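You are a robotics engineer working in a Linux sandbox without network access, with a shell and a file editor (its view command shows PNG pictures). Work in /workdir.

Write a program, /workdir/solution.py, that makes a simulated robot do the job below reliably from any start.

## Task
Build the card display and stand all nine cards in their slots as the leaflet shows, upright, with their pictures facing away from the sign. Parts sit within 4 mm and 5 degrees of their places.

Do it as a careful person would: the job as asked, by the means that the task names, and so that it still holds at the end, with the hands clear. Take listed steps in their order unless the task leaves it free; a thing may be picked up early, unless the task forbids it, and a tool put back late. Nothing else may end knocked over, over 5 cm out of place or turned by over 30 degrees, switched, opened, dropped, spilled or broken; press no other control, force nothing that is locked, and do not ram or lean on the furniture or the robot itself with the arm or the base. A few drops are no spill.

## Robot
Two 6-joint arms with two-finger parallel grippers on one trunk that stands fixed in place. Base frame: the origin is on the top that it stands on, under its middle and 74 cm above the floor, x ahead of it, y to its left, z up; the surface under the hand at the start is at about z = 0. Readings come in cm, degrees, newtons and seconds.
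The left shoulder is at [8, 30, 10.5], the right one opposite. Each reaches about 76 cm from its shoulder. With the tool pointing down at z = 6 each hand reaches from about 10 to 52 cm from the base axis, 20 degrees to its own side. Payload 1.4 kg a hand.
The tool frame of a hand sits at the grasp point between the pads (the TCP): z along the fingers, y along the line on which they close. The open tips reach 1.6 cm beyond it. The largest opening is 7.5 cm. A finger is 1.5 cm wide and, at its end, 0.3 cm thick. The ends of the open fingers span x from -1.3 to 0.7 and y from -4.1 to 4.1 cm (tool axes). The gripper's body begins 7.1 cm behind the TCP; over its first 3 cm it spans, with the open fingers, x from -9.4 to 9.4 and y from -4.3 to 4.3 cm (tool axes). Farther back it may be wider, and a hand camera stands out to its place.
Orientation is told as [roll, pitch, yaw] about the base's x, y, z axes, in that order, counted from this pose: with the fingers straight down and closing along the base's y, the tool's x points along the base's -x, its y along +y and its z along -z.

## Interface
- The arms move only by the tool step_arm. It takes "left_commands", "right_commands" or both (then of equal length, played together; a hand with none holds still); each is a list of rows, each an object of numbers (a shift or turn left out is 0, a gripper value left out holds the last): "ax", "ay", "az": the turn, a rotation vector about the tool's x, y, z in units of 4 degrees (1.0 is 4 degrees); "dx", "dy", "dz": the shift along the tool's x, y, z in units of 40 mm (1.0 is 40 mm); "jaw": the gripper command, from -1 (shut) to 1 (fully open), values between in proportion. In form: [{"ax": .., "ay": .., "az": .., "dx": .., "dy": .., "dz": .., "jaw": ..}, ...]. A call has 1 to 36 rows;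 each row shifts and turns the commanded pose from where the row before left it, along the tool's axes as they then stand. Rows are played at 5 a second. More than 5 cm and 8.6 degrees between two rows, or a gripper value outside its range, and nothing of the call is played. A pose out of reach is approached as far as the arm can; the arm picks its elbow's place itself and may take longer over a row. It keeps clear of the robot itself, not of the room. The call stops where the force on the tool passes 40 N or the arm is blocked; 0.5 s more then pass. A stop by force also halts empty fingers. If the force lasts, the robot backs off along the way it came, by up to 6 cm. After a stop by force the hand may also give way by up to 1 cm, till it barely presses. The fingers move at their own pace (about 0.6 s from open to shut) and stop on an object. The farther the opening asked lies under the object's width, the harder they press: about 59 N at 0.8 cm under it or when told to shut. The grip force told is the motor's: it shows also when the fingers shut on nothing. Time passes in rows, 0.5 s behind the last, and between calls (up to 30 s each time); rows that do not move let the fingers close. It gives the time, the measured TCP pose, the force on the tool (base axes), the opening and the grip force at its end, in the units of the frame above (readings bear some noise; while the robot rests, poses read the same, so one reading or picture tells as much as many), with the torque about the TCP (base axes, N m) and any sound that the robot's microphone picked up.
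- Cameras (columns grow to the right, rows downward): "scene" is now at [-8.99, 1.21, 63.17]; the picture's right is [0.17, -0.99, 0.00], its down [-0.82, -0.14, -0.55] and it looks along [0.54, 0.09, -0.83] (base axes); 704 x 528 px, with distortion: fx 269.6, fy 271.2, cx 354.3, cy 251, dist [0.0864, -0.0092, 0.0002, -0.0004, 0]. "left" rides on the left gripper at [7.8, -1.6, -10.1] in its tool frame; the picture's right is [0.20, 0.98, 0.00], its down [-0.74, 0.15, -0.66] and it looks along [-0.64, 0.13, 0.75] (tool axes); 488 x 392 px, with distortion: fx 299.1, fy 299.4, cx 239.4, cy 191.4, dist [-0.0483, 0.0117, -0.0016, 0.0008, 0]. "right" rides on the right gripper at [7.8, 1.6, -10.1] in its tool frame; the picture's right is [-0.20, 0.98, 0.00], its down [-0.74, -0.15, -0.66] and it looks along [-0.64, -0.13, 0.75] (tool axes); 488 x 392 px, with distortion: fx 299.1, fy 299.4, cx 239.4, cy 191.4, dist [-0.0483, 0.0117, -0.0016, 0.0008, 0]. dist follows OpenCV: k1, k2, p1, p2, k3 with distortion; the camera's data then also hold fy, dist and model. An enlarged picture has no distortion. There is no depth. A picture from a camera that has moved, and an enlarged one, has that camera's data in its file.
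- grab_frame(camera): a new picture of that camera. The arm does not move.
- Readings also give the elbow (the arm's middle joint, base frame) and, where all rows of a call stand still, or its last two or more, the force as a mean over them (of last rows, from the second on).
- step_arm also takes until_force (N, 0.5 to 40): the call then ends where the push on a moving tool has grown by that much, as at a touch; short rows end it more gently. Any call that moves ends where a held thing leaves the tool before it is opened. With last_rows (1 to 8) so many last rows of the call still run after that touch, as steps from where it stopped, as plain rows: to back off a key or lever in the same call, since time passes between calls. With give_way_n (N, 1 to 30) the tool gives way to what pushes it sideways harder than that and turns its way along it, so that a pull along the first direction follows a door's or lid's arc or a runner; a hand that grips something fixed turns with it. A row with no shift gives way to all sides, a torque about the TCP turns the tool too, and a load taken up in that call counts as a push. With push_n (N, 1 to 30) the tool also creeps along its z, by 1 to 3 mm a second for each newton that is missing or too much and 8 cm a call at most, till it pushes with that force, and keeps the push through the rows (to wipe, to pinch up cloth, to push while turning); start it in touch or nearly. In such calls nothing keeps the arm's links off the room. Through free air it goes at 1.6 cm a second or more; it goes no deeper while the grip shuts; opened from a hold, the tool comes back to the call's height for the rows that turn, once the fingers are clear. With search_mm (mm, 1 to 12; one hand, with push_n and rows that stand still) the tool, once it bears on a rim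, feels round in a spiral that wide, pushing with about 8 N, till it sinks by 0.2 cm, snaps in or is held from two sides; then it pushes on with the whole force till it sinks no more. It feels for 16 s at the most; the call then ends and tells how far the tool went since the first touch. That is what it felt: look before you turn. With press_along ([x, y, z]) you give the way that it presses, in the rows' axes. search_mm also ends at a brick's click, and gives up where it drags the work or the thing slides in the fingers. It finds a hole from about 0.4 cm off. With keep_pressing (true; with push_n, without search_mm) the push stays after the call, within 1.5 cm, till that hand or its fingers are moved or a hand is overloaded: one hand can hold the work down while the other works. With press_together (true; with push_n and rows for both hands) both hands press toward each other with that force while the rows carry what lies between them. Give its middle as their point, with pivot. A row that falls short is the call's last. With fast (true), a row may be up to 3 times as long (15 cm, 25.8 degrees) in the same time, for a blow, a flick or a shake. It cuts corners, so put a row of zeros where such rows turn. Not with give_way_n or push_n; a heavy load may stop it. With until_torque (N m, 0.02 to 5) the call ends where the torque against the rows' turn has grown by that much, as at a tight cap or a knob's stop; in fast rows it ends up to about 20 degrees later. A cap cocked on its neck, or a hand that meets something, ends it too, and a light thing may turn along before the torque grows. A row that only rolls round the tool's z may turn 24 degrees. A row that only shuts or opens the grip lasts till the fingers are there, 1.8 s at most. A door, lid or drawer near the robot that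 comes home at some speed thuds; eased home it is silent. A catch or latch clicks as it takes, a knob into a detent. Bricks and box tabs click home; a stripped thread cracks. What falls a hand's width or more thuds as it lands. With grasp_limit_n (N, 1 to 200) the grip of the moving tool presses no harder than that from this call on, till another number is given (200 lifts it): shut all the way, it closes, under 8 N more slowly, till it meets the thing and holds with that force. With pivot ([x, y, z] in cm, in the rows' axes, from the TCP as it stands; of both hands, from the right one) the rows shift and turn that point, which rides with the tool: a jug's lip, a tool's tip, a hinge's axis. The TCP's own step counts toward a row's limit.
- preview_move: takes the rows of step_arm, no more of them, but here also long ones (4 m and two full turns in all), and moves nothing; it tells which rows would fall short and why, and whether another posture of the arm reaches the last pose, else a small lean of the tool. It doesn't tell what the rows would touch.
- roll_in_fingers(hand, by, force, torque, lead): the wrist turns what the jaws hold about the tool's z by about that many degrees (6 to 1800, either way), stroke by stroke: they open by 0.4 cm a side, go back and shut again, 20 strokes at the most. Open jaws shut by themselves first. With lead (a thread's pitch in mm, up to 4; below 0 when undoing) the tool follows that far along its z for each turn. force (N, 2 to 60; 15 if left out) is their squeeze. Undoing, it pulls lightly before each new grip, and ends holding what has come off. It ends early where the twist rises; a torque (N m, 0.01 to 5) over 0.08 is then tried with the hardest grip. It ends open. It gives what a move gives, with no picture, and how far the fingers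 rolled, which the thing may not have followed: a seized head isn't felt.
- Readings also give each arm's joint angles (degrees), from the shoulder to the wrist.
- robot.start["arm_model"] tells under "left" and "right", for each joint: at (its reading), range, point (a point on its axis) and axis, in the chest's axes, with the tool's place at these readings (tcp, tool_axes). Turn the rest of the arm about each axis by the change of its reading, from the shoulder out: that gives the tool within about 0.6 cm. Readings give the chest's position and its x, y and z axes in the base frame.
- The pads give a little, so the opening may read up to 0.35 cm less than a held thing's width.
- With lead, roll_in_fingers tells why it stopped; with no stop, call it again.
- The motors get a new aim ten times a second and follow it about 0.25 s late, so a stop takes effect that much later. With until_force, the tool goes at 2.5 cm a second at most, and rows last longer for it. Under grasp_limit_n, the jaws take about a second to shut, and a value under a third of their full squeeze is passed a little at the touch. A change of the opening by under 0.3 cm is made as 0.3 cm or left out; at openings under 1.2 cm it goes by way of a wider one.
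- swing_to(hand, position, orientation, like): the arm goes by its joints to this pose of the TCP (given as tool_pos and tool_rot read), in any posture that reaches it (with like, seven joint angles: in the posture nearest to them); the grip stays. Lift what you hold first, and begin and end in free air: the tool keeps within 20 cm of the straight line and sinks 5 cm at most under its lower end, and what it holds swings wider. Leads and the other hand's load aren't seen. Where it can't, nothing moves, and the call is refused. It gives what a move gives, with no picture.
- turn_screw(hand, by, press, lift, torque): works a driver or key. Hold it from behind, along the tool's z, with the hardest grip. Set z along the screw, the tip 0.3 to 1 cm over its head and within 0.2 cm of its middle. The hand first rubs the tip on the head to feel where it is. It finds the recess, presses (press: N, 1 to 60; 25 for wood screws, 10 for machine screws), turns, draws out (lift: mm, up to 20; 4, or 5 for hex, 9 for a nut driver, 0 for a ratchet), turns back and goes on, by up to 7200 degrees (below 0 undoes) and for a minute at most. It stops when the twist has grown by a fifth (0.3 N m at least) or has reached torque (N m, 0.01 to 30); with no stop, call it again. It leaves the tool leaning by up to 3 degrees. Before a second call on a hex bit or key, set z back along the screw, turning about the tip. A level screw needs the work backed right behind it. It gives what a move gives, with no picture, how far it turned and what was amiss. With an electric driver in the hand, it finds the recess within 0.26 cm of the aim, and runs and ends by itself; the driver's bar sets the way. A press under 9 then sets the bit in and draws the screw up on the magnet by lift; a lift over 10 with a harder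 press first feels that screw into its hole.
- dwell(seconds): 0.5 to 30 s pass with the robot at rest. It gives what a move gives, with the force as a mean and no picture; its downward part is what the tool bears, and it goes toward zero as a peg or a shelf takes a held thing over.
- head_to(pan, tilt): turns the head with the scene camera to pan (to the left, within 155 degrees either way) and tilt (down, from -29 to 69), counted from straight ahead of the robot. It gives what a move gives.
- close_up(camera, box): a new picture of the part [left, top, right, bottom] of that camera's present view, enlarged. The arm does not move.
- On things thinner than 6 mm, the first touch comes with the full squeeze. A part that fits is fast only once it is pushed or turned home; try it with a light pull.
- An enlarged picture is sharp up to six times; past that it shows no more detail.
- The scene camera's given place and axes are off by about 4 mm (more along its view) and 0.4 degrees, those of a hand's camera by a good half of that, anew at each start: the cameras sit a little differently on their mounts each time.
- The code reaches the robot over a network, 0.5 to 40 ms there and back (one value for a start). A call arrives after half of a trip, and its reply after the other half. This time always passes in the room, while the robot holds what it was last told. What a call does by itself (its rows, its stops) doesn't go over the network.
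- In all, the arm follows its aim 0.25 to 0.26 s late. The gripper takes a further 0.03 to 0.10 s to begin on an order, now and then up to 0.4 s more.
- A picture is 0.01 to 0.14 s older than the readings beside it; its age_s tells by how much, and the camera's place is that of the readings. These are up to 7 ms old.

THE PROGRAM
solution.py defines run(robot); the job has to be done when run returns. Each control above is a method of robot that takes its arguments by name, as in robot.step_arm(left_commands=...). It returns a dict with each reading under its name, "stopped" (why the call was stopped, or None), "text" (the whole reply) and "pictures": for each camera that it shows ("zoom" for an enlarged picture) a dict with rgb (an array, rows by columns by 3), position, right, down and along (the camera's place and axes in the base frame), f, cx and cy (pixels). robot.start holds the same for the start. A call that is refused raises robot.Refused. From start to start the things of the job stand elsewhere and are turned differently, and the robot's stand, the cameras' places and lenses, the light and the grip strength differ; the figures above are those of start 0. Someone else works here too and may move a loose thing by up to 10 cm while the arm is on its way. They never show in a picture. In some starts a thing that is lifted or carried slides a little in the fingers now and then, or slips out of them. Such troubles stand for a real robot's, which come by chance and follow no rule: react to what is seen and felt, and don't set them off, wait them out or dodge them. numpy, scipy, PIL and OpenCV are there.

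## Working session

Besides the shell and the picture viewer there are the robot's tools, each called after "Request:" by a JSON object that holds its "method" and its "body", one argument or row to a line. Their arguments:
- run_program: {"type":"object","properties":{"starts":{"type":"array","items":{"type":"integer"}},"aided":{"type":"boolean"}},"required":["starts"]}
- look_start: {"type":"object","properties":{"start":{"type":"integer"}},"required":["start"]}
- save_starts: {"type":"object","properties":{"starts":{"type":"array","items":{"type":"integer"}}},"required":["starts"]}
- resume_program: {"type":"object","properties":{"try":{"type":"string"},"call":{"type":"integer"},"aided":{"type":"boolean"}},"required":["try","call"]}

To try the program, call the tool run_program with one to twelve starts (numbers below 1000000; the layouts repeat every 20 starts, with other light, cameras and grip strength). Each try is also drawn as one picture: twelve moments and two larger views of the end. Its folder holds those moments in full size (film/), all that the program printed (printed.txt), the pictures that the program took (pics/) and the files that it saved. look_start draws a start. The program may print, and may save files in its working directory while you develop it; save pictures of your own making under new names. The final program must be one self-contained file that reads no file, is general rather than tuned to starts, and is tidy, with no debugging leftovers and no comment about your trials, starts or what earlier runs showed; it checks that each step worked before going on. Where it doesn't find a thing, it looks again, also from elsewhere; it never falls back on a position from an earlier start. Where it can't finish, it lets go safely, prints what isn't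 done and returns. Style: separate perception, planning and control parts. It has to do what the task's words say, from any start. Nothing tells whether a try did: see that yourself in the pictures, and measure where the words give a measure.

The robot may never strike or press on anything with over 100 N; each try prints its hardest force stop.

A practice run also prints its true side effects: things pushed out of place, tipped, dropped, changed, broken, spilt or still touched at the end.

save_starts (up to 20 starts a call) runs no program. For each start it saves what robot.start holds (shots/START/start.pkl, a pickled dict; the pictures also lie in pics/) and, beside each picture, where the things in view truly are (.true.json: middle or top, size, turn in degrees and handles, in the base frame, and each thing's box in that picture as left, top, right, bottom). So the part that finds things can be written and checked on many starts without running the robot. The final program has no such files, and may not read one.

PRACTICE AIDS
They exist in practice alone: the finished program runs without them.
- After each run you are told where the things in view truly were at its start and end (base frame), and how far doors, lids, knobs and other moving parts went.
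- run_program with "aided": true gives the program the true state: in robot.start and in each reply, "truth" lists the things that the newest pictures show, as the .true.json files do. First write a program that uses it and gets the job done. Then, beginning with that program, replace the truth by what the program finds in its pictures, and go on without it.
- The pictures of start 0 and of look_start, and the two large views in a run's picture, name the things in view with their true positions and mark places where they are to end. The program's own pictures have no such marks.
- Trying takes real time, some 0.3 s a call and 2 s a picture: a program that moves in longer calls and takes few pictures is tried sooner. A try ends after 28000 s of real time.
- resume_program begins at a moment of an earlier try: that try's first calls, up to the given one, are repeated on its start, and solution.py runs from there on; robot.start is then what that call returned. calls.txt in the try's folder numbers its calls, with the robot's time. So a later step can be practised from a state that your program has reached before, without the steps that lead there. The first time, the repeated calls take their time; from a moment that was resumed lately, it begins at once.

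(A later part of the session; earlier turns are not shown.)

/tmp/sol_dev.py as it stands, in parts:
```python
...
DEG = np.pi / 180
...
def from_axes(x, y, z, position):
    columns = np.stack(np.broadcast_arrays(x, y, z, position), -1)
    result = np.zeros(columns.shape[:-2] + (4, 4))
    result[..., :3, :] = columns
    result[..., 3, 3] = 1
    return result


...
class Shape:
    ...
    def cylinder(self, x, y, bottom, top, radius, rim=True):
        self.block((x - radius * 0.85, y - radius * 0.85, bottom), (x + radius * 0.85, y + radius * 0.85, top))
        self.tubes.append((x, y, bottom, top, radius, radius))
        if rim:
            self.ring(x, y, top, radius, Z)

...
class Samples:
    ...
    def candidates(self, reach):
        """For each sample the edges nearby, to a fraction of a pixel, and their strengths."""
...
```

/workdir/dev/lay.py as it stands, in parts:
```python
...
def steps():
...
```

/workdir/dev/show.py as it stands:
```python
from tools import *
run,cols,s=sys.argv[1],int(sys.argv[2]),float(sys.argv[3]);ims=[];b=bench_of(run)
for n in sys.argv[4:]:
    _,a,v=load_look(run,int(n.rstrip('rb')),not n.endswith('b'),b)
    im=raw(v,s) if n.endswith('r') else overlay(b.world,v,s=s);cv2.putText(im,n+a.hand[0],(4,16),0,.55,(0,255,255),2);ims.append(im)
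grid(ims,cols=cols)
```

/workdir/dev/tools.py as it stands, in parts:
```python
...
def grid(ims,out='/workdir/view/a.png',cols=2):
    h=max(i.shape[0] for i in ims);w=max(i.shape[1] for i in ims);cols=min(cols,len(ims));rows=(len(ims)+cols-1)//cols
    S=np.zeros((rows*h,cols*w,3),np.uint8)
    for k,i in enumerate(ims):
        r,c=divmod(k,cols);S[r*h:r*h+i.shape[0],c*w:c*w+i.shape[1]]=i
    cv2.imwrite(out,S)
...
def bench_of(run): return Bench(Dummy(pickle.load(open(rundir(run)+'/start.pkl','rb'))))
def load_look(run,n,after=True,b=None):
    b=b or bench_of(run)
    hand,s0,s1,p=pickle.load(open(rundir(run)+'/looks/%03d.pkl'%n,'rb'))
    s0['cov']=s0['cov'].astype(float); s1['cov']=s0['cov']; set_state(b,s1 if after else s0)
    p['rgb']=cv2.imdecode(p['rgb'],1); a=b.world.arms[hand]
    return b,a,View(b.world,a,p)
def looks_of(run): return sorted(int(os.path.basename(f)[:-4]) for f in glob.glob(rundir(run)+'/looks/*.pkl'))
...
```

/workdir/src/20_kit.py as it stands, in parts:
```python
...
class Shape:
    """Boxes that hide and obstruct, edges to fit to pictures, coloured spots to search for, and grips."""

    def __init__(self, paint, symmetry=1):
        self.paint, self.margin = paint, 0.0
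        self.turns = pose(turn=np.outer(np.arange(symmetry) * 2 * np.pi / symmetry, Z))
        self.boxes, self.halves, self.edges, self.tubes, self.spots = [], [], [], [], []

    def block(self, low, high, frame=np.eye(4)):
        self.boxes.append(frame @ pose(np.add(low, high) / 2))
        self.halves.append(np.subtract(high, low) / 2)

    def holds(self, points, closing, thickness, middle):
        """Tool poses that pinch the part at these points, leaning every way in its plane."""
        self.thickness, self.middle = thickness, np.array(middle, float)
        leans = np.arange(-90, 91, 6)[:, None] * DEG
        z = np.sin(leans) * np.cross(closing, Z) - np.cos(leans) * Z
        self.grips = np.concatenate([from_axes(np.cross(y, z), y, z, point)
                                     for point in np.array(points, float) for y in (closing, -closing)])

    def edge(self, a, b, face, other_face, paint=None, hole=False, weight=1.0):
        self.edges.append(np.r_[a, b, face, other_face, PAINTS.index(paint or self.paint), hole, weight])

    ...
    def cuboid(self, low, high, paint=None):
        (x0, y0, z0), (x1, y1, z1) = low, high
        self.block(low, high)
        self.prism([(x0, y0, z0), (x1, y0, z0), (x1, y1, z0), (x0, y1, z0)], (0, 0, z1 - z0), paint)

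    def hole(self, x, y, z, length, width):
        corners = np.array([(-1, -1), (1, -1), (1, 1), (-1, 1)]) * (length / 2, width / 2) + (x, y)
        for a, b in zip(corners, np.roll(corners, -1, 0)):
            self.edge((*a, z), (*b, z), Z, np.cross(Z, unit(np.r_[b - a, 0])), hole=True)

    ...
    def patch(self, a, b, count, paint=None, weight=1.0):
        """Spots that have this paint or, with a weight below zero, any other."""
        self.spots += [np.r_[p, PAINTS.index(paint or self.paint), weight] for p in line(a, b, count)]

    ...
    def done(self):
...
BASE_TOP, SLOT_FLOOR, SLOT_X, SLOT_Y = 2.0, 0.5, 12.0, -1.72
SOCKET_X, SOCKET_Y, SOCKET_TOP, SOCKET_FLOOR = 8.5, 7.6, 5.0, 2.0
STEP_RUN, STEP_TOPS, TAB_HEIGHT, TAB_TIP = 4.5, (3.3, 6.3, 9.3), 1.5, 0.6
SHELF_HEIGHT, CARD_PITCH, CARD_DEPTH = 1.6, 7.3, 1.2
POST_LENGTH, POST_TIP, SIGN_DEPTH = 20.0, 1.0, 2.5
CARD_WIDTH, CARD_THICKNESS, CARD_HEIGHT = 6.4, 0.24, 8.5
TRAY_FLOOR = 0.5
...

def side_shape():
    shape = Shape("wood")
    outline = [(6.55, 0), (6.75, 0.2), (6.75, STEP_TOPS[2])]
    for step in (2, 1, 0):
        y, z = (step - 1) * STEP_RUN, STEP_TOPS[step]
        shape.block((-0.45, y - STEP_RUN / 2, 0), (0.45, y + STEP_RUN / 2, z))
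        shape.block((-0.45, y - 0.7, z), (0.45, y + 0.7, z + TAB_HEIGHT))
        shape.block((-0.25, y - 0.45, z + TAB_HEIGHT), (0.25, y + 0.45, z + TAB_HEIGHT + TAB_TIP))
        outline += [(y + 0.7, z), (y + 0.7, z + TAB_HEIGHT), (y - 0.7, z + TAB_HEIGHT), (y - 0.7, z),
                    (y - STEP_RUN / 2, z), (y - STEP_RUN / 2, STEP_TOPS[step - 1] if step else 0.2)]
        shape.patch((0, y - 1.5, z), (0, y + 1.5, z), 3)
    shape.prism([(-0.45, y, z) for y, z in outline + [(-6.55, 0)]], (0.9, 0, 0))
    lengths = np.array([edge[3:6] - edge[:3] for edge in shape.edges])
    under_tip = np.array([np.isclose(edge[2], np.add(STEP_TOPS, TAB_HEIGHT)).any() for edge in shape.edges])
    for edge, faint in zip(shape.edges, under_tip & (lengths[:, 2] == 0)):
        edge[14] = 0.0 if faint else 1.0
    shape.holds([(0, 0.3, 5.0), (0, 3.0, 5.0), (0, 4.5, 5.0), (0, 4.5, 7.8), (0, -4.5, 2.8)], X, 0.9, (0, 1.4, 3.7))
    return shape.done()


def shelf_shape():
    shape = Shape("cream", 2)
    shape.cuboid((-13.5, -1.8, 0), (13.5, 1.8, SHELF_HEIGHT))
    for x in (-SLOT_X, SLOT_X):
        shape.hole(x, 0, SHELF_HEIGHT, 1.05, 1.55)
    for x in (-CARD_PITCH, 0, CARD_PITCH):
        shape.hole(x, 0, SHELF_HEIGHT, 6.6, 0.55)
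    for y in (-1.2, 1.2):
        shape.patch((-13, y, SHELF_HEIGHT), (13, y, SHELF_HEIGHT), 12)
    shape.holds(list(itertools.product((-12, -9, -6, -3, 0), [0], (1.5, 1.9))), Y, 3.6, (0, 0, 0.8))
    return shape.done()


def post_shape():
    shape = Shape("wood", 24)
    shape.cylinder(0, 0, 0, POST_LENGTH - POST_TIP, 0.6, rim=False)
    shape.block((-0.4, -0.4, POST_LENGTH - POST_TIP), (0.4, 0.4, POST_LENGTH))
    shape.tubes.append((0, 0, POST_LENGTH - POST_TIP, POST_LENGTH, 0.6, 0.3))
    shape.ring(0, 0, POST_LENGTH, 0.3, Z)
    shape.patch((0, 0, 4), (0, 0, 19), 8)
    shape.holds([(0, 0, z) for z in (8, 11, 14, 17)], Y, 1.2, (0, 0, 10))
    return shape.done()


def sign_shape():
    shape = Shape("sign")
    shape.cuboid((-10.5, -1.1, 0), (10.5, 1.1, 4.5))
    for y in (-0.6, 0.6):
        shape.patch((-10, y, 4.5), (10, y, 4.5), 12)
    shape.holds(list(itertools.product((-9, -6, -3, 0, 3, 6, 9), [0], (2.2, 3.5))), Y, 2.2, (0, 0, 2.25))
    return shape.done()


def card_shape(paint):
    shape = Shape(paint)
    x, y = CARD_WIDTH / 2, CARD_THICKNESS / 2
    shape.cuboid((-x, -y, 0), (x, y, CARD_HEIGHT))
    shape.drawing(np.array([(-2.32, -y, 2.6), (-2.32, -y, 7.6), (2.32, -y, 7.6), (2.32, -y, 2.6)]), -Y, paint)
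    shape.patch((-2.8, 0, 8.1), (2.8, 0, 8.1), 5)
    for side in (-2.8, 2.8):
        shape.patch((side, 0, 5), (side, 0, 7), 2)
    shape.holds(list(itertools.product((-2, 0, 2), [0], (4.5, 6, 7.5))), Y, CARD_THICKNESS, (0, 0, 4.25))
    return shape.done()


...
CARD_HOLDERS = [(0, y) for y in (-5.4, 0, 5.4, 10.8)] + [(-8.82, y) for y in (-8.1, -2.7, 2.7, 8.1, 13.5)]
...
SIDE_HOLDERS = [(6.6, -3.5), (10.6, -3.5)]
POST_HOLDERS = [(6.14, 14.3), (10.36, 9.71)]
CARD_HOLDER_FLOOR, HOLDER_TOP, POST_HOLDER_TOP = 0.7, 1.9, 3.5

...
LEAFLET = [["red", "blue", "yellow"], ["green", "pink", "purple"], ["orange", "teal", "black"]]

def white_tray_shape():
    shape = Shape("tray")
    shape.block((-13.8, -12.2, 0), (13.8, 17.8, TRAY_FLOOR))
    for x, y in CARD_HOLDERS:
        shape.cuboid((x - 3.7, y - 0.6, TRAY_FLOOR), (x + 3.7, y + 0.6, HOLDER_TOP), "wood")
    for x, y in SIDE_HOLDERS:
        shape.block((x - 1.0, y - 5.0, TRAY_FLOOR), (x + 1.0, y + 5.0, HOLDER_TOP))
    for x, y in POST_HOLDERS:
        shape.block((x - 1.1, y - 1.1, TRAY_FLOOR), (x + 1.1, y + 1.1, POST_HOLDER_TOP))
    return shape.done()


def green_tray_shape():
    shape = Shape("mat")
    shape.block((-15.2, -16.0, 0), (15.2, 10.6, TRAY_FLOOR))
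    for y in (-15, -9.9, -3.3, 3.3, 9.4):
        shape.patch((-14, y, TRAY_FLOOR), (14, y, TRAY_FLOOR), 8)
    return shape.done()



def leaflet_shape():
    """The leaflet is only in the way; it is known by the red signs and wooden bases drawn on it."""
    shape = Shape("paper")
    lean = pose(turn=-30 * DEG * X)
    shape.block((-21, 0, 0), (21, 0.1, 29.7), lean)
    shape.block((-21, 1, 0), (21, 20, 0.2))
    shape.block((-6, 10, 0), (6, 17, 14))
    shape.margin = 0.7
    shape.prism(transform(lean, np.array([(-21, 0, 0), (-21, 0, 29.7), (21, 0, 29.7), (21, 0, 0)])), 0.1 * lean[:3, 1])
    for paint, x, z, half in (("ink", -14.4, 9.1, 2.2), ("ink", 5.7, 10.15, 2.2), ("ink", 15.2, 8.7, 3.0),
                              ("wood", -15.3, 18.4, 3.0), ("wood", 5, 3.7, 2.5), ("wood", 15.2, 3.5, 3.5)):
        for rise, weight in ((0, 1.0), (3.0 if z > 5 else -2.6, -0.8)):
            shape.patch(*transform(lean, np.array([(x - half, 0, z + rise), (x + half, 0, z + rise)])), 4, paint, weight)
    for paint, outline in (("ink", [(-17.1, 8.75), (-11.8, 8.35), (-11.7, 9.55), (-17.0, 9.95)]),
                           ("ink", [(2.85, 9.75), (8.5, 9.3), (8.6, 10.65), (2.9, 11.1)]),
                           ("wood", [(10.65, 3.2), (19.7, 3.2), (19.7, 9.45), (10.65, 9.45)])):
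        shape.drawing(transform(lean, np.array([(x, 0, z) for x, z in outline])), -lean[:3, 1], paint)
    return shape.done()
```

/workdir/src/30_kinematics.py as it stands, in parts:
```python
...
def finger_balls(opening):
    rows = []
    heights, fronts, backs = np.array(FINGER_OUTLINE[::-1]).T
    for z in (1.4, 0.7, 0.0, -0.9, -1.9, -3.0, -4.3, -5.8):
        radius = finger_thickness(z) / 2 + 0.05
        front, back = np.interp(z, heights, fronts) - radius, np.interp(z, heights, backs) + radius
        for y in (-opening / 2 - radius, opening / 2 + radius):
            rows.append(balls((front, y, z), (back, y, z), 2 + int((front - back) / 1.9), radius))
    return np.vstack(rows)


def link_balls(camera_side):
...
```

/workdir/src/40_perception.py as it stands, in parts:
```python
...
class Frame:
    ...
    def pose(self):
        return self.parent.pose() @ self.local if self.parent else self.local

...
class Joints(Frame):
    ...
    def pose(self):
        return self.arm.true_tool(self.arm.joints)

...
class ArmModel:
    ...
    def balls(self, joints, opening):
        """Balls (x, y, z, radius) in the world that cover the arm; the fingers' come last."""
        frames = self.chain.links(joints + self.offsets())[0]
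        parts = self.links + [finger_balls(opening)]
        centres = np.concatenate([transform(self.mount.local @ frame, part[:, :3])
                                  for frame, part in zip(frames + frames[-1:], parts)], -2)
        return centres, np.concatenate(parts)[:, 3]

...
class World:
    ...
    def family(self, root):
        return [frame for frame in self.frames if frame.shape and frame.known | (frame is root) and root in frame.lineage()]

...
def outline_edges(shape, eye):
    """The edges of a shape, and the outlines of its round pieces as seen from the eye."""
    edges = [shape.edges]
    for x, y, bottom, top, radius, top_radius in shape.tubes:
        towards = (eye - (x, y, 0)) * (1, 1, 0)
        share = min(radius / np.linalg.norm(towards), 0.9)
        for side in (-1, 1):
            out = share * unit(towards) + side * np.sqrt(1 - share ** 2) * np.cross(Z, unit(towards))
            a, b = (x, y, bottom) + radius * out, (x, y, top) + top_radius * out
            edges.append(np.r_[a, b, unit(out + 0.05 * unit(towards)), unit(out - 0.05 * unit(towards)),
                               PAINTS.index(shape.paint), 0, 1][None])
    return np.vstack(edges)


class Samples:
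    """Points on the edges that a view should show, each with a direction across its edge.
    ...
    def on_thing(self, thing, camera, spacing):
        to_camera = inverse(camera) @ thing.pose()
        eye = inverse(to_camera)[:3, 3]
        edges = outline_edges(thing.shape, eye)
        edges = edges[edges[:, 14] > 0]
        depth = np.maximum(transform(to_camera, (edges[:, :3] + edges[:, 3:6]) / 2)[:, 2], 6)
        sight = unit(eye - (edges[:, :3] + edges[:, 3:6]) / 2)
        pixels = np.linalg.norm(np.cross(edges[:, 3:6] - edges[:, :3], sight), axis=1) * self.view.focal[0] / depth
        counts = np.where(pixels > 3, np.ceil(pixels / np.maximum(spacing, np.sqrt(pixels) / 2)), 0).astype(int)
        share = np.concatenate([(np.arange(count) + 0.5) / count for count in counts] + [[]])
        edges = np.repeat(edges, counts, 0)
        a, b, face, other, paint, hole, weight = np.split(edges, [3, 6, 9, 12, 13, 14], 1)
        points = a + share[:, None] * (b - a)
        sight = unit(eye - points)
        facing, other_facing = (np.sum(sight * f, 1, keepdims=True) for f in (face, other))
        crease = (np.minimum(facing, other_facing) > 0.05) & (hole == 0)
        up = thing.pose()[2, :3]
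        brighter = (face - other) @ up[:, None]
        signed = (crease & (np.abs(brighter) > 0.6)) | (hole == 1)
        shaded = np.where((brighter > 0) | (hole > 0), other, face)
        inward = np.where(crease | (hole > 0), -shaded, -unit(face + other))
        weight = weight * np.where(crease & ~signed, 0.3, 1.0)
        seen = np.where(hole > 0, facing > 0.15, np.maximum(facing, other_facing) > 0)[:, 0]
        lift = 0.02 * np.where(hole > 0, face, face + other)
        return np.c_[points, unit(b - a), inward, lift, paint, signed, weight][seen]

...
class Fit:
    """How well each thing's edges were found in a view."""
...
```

```bash
cd /workdir
python3 - <<'E'
import re
p='/workdir/src/20_kit.py'; s=open(p).read()
old=s[s.index('    def holds(self'):s.index('    def edge(self')]
new='''    def holds(self, points, closing, thickness):
        """Tool poses that pinch the part at these points, leaning every way in its plane."""
        leans = np.arange(0, 360, 6)[:, None] * DEG
        first = Z if abs(closing[2]) < 0.5 else Y
        z = np.sin(leans) * np.cross(closing, first) - np.cos(leans) * first
        flips = (1, -1) if len(self.turns) <= 2 else (1,)
        grips = np.concatenate([from_axes(np.cross(flip * closing, z), flip * closing, z, point)
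                                for point in np.array(points, float) for flip in flips])
        self.grips = np.concatenate([self.grips, grips])
        self.widths = np.r_[self.widths, np.full(len(grips), thickness)]

'''
s=s.replace(old,new)
s=s.replace('''    def __init__(self, paint, symmetry=1):
        self.paint, self.margin = paint, 0.0
''','''    def __init__(self, paint, symmetry=1, weight=0.0, middle=(0, 0, 0)):
        self.paint, self.weight, self.middle, self.margin = paint, weight, np.array(middle, float), 0.0
        self.grips, self.widths = np.zeros((0, 4, 4)), np.zeros(0)
''')
s=s.replace('''def side_shape():
    shape = Shape("wood")''','''def side_shape():
    shape = Shape("wood", 1, 0.55, (0, 1.4, 3.9))''')
s=s.replace('''    shape.holds([(0, 0.3, 5.0), (0, 3.0, 5.0), (0, 4.5, 5.0), (0, 4.5, 7.8), (0, -4.5, 2.8)], X, 0.9, (0, 1.4, 3.7))''',
'''    shape.holds([(0, y, z) for y, z in ((-5.5, 2.6), (-3.5, 2.6), (-1, 5.3), (1, 5.3), (3.5, 5), (5.5, 5), (3.5, 8.3),
                                        (5.5, 8.3), (0, 1.2), (5.5, 1.2))], X, 0.9)''')
s=s.replace('Shape("cream", 2)','Shape("cream", 2, 0.9, (0, 0, 0.8))')
s=s.replace('shape.holds(list(itertools.product((-12, -9, -6, -3, 0), [0], (1.5, 1.9))), Y, 3.6, (0, 0, 0.8))','shape.holds(list(itertools.product((-12.5, -10, -7, -3.5, 0), [0], (0.8, 1.5, 1.9))), Y, 3.6)')
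s=s.replace('Shape("wood", 24)','Shape("wood", 24, 0.14, (0, 0, 10))')
s=s.replace('shape.holds([(0, 0, z) for z in (8, 11, 14, 17)], Y, 1.2, (0, 0, 10))','shape.holds([(0, 0, z) for z in (3, 6, 9, 12, 15, 17.5)], Y, 1.2)')
s=s.replace('Shape("sign")','Shape("sign", 1, 1.2, (0, 0, 2.25))')
s=s.replace('shape.holds(list(itertools.product((-9, -6, -3, 0, 3, 6, 9), [0], (2.2, 3.5))), Y, 2.2, (0, 0, 2.25))','shape.holds(list(itertools.product((-9, -6, -3, 0, 3, 6, 9), [0], (2.2, 3.7))), Y, 2.2)')
s=s.replace('    shape = Shape(paint)\n','    shape = Shape(paint, 1, 0.09, (0, 0, CARD_HEIGHT / 2))\n')
s=s.replace('shape.holds(list(itertools.product((-2, 0, 2), [0], (4.5, 6, 7.5))), Y, CARD_THICKNESS, (0, 0, 4.25))',
 '''shape.holds(list(itertools.product((-2.4, -1.2, 0, 1.2, 2.4), [0], (7.3, 8.3)))
                + list(itertools.product((-2.4, 2.4), [0], (1, 3.5, 5.7))), Y, CARD_THICKNESS)''')
s=s.replace('CARD_HOLDER_FLOOR, HOLDER_TOP, POST_HOLDER_TOP = 0.7, 1.9, 3.5','CARD_HOLDER_FLOOR, HOLDER_TOP, POST_HOLDER_TOP = 0.7, 2.15, 3.5')
old=s[s.index('def white_tray_shape'):s.index('def leaflet_shape')]
new='''def white_tray_shape():
    shape = Shape("tray")
    shape.dish((-13.4, -12.8), (13.6, 18.1), 1.5)
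    for x, y in CARD_HOLDERS:
        shape.cuboid((x - 3.7, y - 0.77, TRAY_FLOOR), (x + 3.7, y + 0.77, HOLDER_TOP), "wood")
    for x, y in SIDE_HOLDERS:
        shape.block((x - 1.0, y - 5.4, TRAY_FLOOR), (x + 1.0, y + 5.4, HOLDER_TOP))
    for x, y in POST_HOLDERS:
        shape.block((x - 1.1, y - 1.1, TRAY_FLOOR), (x + 1.1, y + 1.1, POST_HOLDER_TOP))
    return shape.done()


def green_tray_shape():
    shape = Shape("mat")
    shape.dish((-15.4, -16.1), (15.4, 10.6), 1.2)
    for y in (-15, -9.9, -3.3, 3.3, 9.4):
        shape.patch((-14, y, TRAY_FLOOR), (14, y, TRAY_FLOOR), 8)
    return shape.done()


'''
s=s.replace(old,new)
s=s.replace('''    def hole(self''','''    def dish(self, low, high, rim):
        (x0, y0), (x1, y1) = low, high
        self.block((x0, y0, 0), (x1, y1, TRAY_FLOOR))
        for a, b in (((x0, y0), (x0 + 0.4, y1)), ((x1 - 0.4, y0), (x1, y1)),
                     ((x0, y0), (x1, y0 + 0.4)), ((x0, y1 - 0.4), (x1, y1))):
            self.block((*a, 0), (*b, rim))

    def hole(self''')
s=s.rstrip()+'''


class Place:
    """Where a part belongs on the base, how deep it goes in, and at which points it meets which other places' parts."""

    def __init__(self, name, kind, position, depth, ends, supports=(None, None)):
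        self.name, self.kind, self.local, self.depth = name, kind, pose(position), depth
        self.ends, self.supports = np.array([np.negative(ends), ends], float), supports
        self.part = None


def leaflet_steps():
    """The places of the leaflet's steps, in its order."""
    sides = [Place(f"{name} side", "side", (sign * SLOT_X, SLOT_Y, SLOT_FLOOR), BASE_TOP - SLOT_FLOOR, 6.5 * Y)
             for name, sign in (("left", -1), ("right", 1))]
    shelves = [Place(f"{name} shelf", "shelf", (0, SLOT_Y + (row - 1) * STEP_RUN, SLOT_FLOOR + STEP_TOPS[row]),
                     TAB_HEIGHT + TAB_TIP, SLOT_X * X, sides) for row, name in enumerate(("front", "middle", "back"))]
    posts = [Place(f"{name} post", "post", (sign * SOCKET_X, SOCKET_Y, SOCKET_FLOOR), SOCKET_TOP - SOCKET_FLOOR, 0 * X)
             for name, sign in (("left", -1), ("right", 1))]
    header = [Place("sign", "sign", (0, SOCKET_Y, SOCKET_FLOOR + POST_LENGTH - SIGN_DEPTH), SIGN_DEPTH, SOCKET_X * X, posts)]
    rows = [[Place(f"{paint} card", f"{paint} card", shelf.local[:3, 3] + ((column - 1) * CARD_PITCH, 0, SHELF_HEIGHT - CARD_DEPTH),
                   CARD_DEPTH, CARD_WIDTH / 2 * X, (shelf, shelf)) for column, paint in enumerate(paints)]
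            for shelf, paints in zip(shelves, LEAFLET)]
    return [sides] + [[shelf] for shelf in shelves] + [posts, header] + rows
'''
open(p,'w').write(s)

p='/workdir/src/30_kinematics.py'; s=open(p).read()
s=s.replace('''            rows.append(balls((front, y, z), (back, y, z), 2 + int((front - back) / 1.9), radius))
    return''','''            rows.append(balls((front, y, z), (back, y, z), 2 + int((front - back) / 1.9), radius))
    for y in (-opening / 2 - 0.9, opening / 2 + 0.9):
        rows.append(balls((-8.8, y, -7.4), (-7.0, y, -7.6), 2, 1.1))
    return''')
open(p,'w').write(s)

p='/workdir/src/40_perception.py'; s=open(p).read()
s=s.replace("PAINTS.index(shape.paint), 0, 1][None])","PAINTS.index(shape.paint), -1, 1][None])")
s=s.replace("lift = 0.02 * np.where(hole > 0, face, face + other)","lift = np.where(hole > 0, 0.02 * face, np.where(hole < 0, 0.14, 0.02) * (face + other))")
open(p,'w').write(s)
E
cd dev; cat > t10.py <<'E'
from tools import *
b=bench_of('014'); ims=[]
for n in looks_of('014'):
    _,a,v=load_look('014',n,True,b)
    f=Fit(Samples(b.world,v,b.world.family(b.white_tray),5.),0) if b.white_tray.known else None
    if f and f.total>200: print(n,a.hand,' '.join('%s %d/%.2f'%(t.name[:5],f.amount[t],f.share[t]) for t in f.share if f.amount[t]>3))
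E
python3 t10.py
```

```text
21 right white 90/0.79 side 4/1.00 pink  11/0.97 red c 25/0.87 teal  10/0.87 green 18/0.76 purpl 30/0.77 blue  30/0.70 orang 31/0.68 black 27/0.62
27 right white 77/0.45 pink  40/0.99 red c 31/0.66 teal  31/0.74 yello 24/0.83 green 14/0.78 purpl 20/0.91 blue  44/0.89 orang 56/0.64 black 65/0.73
39 left white 117/0.34 side 12/0.65 red c 6/0.82 teal  33/0.52 yello 21/0.52 green 10/0.68 orang 29/0.38 black 33/0.57
41 left white 14/0.16 red c 8/0.93 green 7/0.13 purpl 56/0.91 blue  82/0.87 orang 71/0.83 black 48/0.91
44 left white 151/0.35 side 85/0.64 side 65/0.78 post 15/0.77 post 22/0.73 pink  48/0.85 red c 83/0.74 teal  56/0.85 yello 15/0.93 green 34/0.71 purpl 10/0.64
46 left white 67/0.16 red c 37/0.91 green 22/0.62 blue  90/0.89 orang 72/0.93 black 35/0.79
48 left white 58/0.20 side 116/0.14 side 145/0.10 pink  73/0.31 red c 29/0.07 teal  18/0.10 yello 52/0.13 green 30/0.12 purpl 38/0.21 blue  6/0.10 orang 30/0.10 black 29/0.14
50 left white 68/0.32 green 65/0.78 purpl 61/0.94 blue  23/0.97
61 right white 170/0.64 side 75/0.69 side 39/0.77 post 25/0.80 post 4/1.00 pink  33/0.21 red c 31/0.57 teal  39/0.91 yello 36/0.80 purpl 11/0.86 blue  39/0.65 orang 37/0.91
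62 right white 194/0.69 side 82/0.73 side 53/0.78 post 31/0.87 post 5/1.00 pink  37/0.76 red c 37/0.93 teal  46/0.98 yello 44/0.70 purpl 14/0.88 blue  45/0.93 orang 44/0.91
67 right white 57/0.68 side 66/0.82 side 55/0.84 post 42/0.39 post 18/0.94 pink  40/0.70 red c 30/0.57 teal  5/0.84 yello 59/0.31 orang 7/0.86 black 4/0.72
72 left white 35/0.11 side 113/0.79 side 142/0.61 post 14/0.77 post 7/0.68 pink  27/0.81 red c 53/0.80 teal  34/0.99 yello 16/1.00
73 left white 54/0.04 side 147/0.86 side 220/0.64 pink  23/0.98 red c 45/1.00 teal  19/0.99
```

```bash
cd /workdir/dev; python3 show.py 014 2 1.7 44 46 62 73
```

```text
(no output)
```

View /workdir/view/a.png

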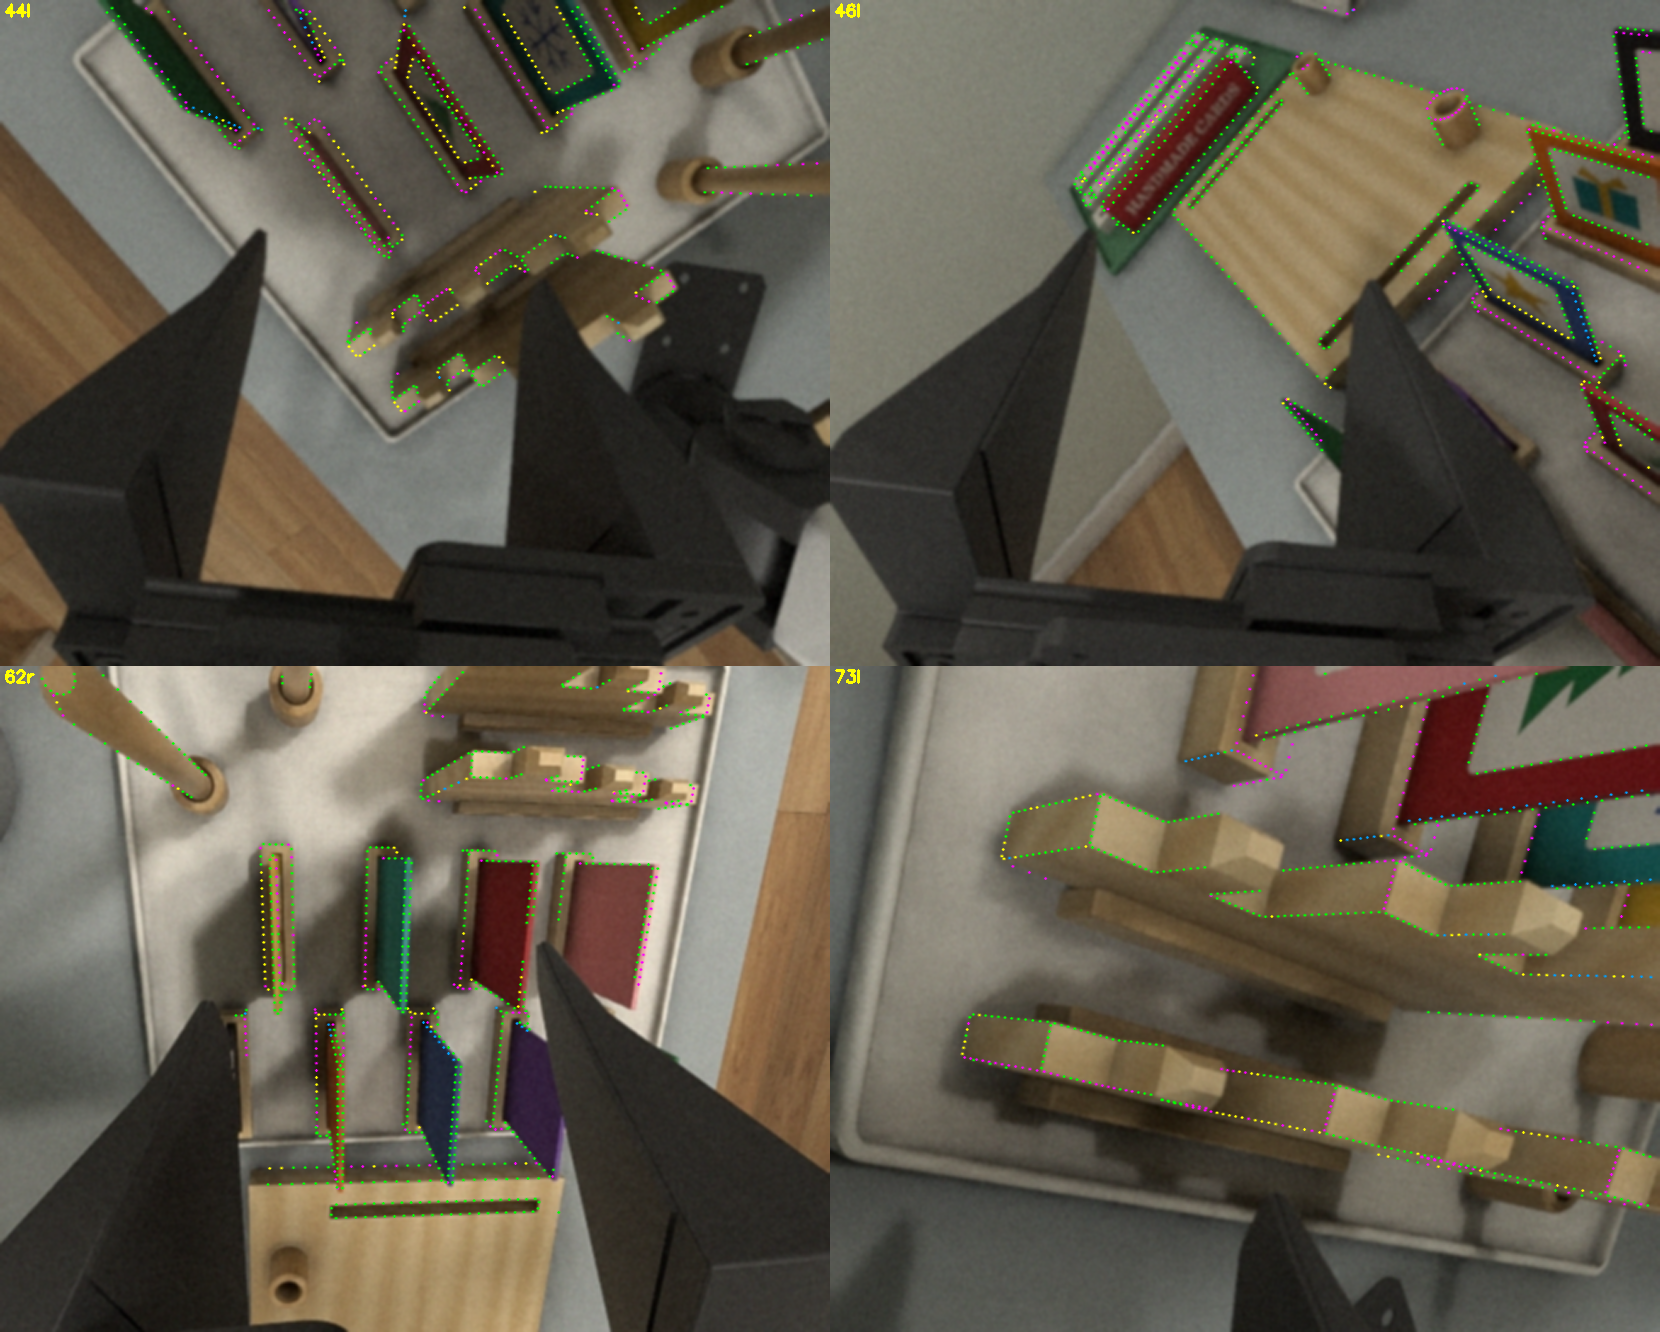

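```bash
cd /workdir/dev; cat > dims.py <<'E'
from tools import *
def tune(run,looks,make,params,steps,rounds=3):
    """make(b,params) sets shapes and returns things to score"""
    V=[]
    for n in looks:
        b,a,v=load_look(run,n); V.append((b,v))
    def score(p):
        t=w=0
        for b,v in V:
            sm=Samples(b.world,v,make(b,p),4.)
            if not len(sm.rows): continue
            off,st=sm.candidates(3.); t+=((st*np.exp(-.5*(off/.8)**2)).max(1)*sm.weight).sum(); w+=sm.weight.sum()
        return t/w
    p=np.array(params,float); best=score(p); steps=np.array(steps,float)
    for r in range(rounds):
        for i in range(len(p)):
            c=[p+np.eye(len(p))[i]*steps[i]*k for k in (-2,-1,1,2)]; s=[score(x) for x in c]
            if max(s)>best: best,p=max(s),c[int(np.argmax(s))]
        print(np.round(p,3).tolist(),round(best,3)); steps*=.6
    return p
if __name__=='__main__':
    def make(b,p):
        s=Shape('tray')
        for x,y in CARD_HOLDERS: s.cuboid((x-p[0],y-p[1],TRAY_FLOOR),(x+p[0],y+p[1],p[2]),'wood')
        b.white_tray.shape=s.done(); return [b.white_tray]
    tune('014',[21,27,44,46,50,61,62,67,72,73],make,[3.6,.6,1.9],[.08,.08,.15],4)
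    def make(b,p):
        s=Shape('tray')
        for x,y in SIDE_HOLDERS:
            for k in (-1,1): s.cuboid((x+k*p[0]-p[1],y-p[2],TRAY_FLOOR),(x+k*p[0]+p[1],y+p[2],p[3]),'wood')
        b.white_tray.shape=s.done(); return [b.white_tray]
    tune('014',[44,61,62,67,72,73],make,[.75,.25,5.2,1.9],[.06,.04,.15,.15],4)
    def make(b,p):
        s=Shape('tray')
        for x,y in POST_HOLDERS: s.cylinder(x,y,.5,p[1],p[0])
        s.paint='wood'; b.white_tray.shape=s.done(); return [b.white_tray]
    tune('014',[44,61,62,67,72,73],make,[1.15,3.5],[.04,.15],4)
E
python3 dims.py
```

```text
[3.68, 0.68, 1.9] 0.299
[3.728, 0.68, 1.9] 0.303
[3.699, 0.709, 1.954] 0.306
[3.699, 0.726, 1.954] 0.309
[0.81, 0.25, 4.9, 1.6] 0.201
[0.81, 0.274, 4.81, 1.6] 0.207
[0.81, 0.26, 4.81, 1.654] 0.209
[0.81, 0.268, 4.81, 1.654] 0.21
[1.19, 3.5] 0.311
[1.19, 3.41] 0.314
[1.19, 3.41] 0.314
[1.19, 3.41] 0.314
```

```bash
cd /workdir/dev; cat > t11.py <<'E'
from tools import *
ims=[]
for n,(x0,y0,w,h) in ((73,(180,0,160,120)),(62,(130,90,160,120)),(44,(130,20,200,150)),(50,(150,60,200,150))):
    b,a,v=load_look('014',n); s=800/w
    im=np.clip((np.clip(v.rgb[:,:,::-1],0,255)/255)**0.7*255,0,255).astype(np.uint8); im=cv2.resize(im,None,fx=s,fy=s,interpolation=cv2.INTER_CUBIC)
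    sm=Samples(b.world,v,[b.white_tray],3.)
    for p in sm.pixels: cv2.circle(im,tuple(np.rint((p+.5)*s-.5).astype(int)),1,(255,0,255),-1)
    ims.append(im[int(y0*s):int((y0+h)*s),int(x0*s):int((x0+w)*s)])
grid(ims,cols=2)
E
python3 t11.py
```

```text
(no output)
```

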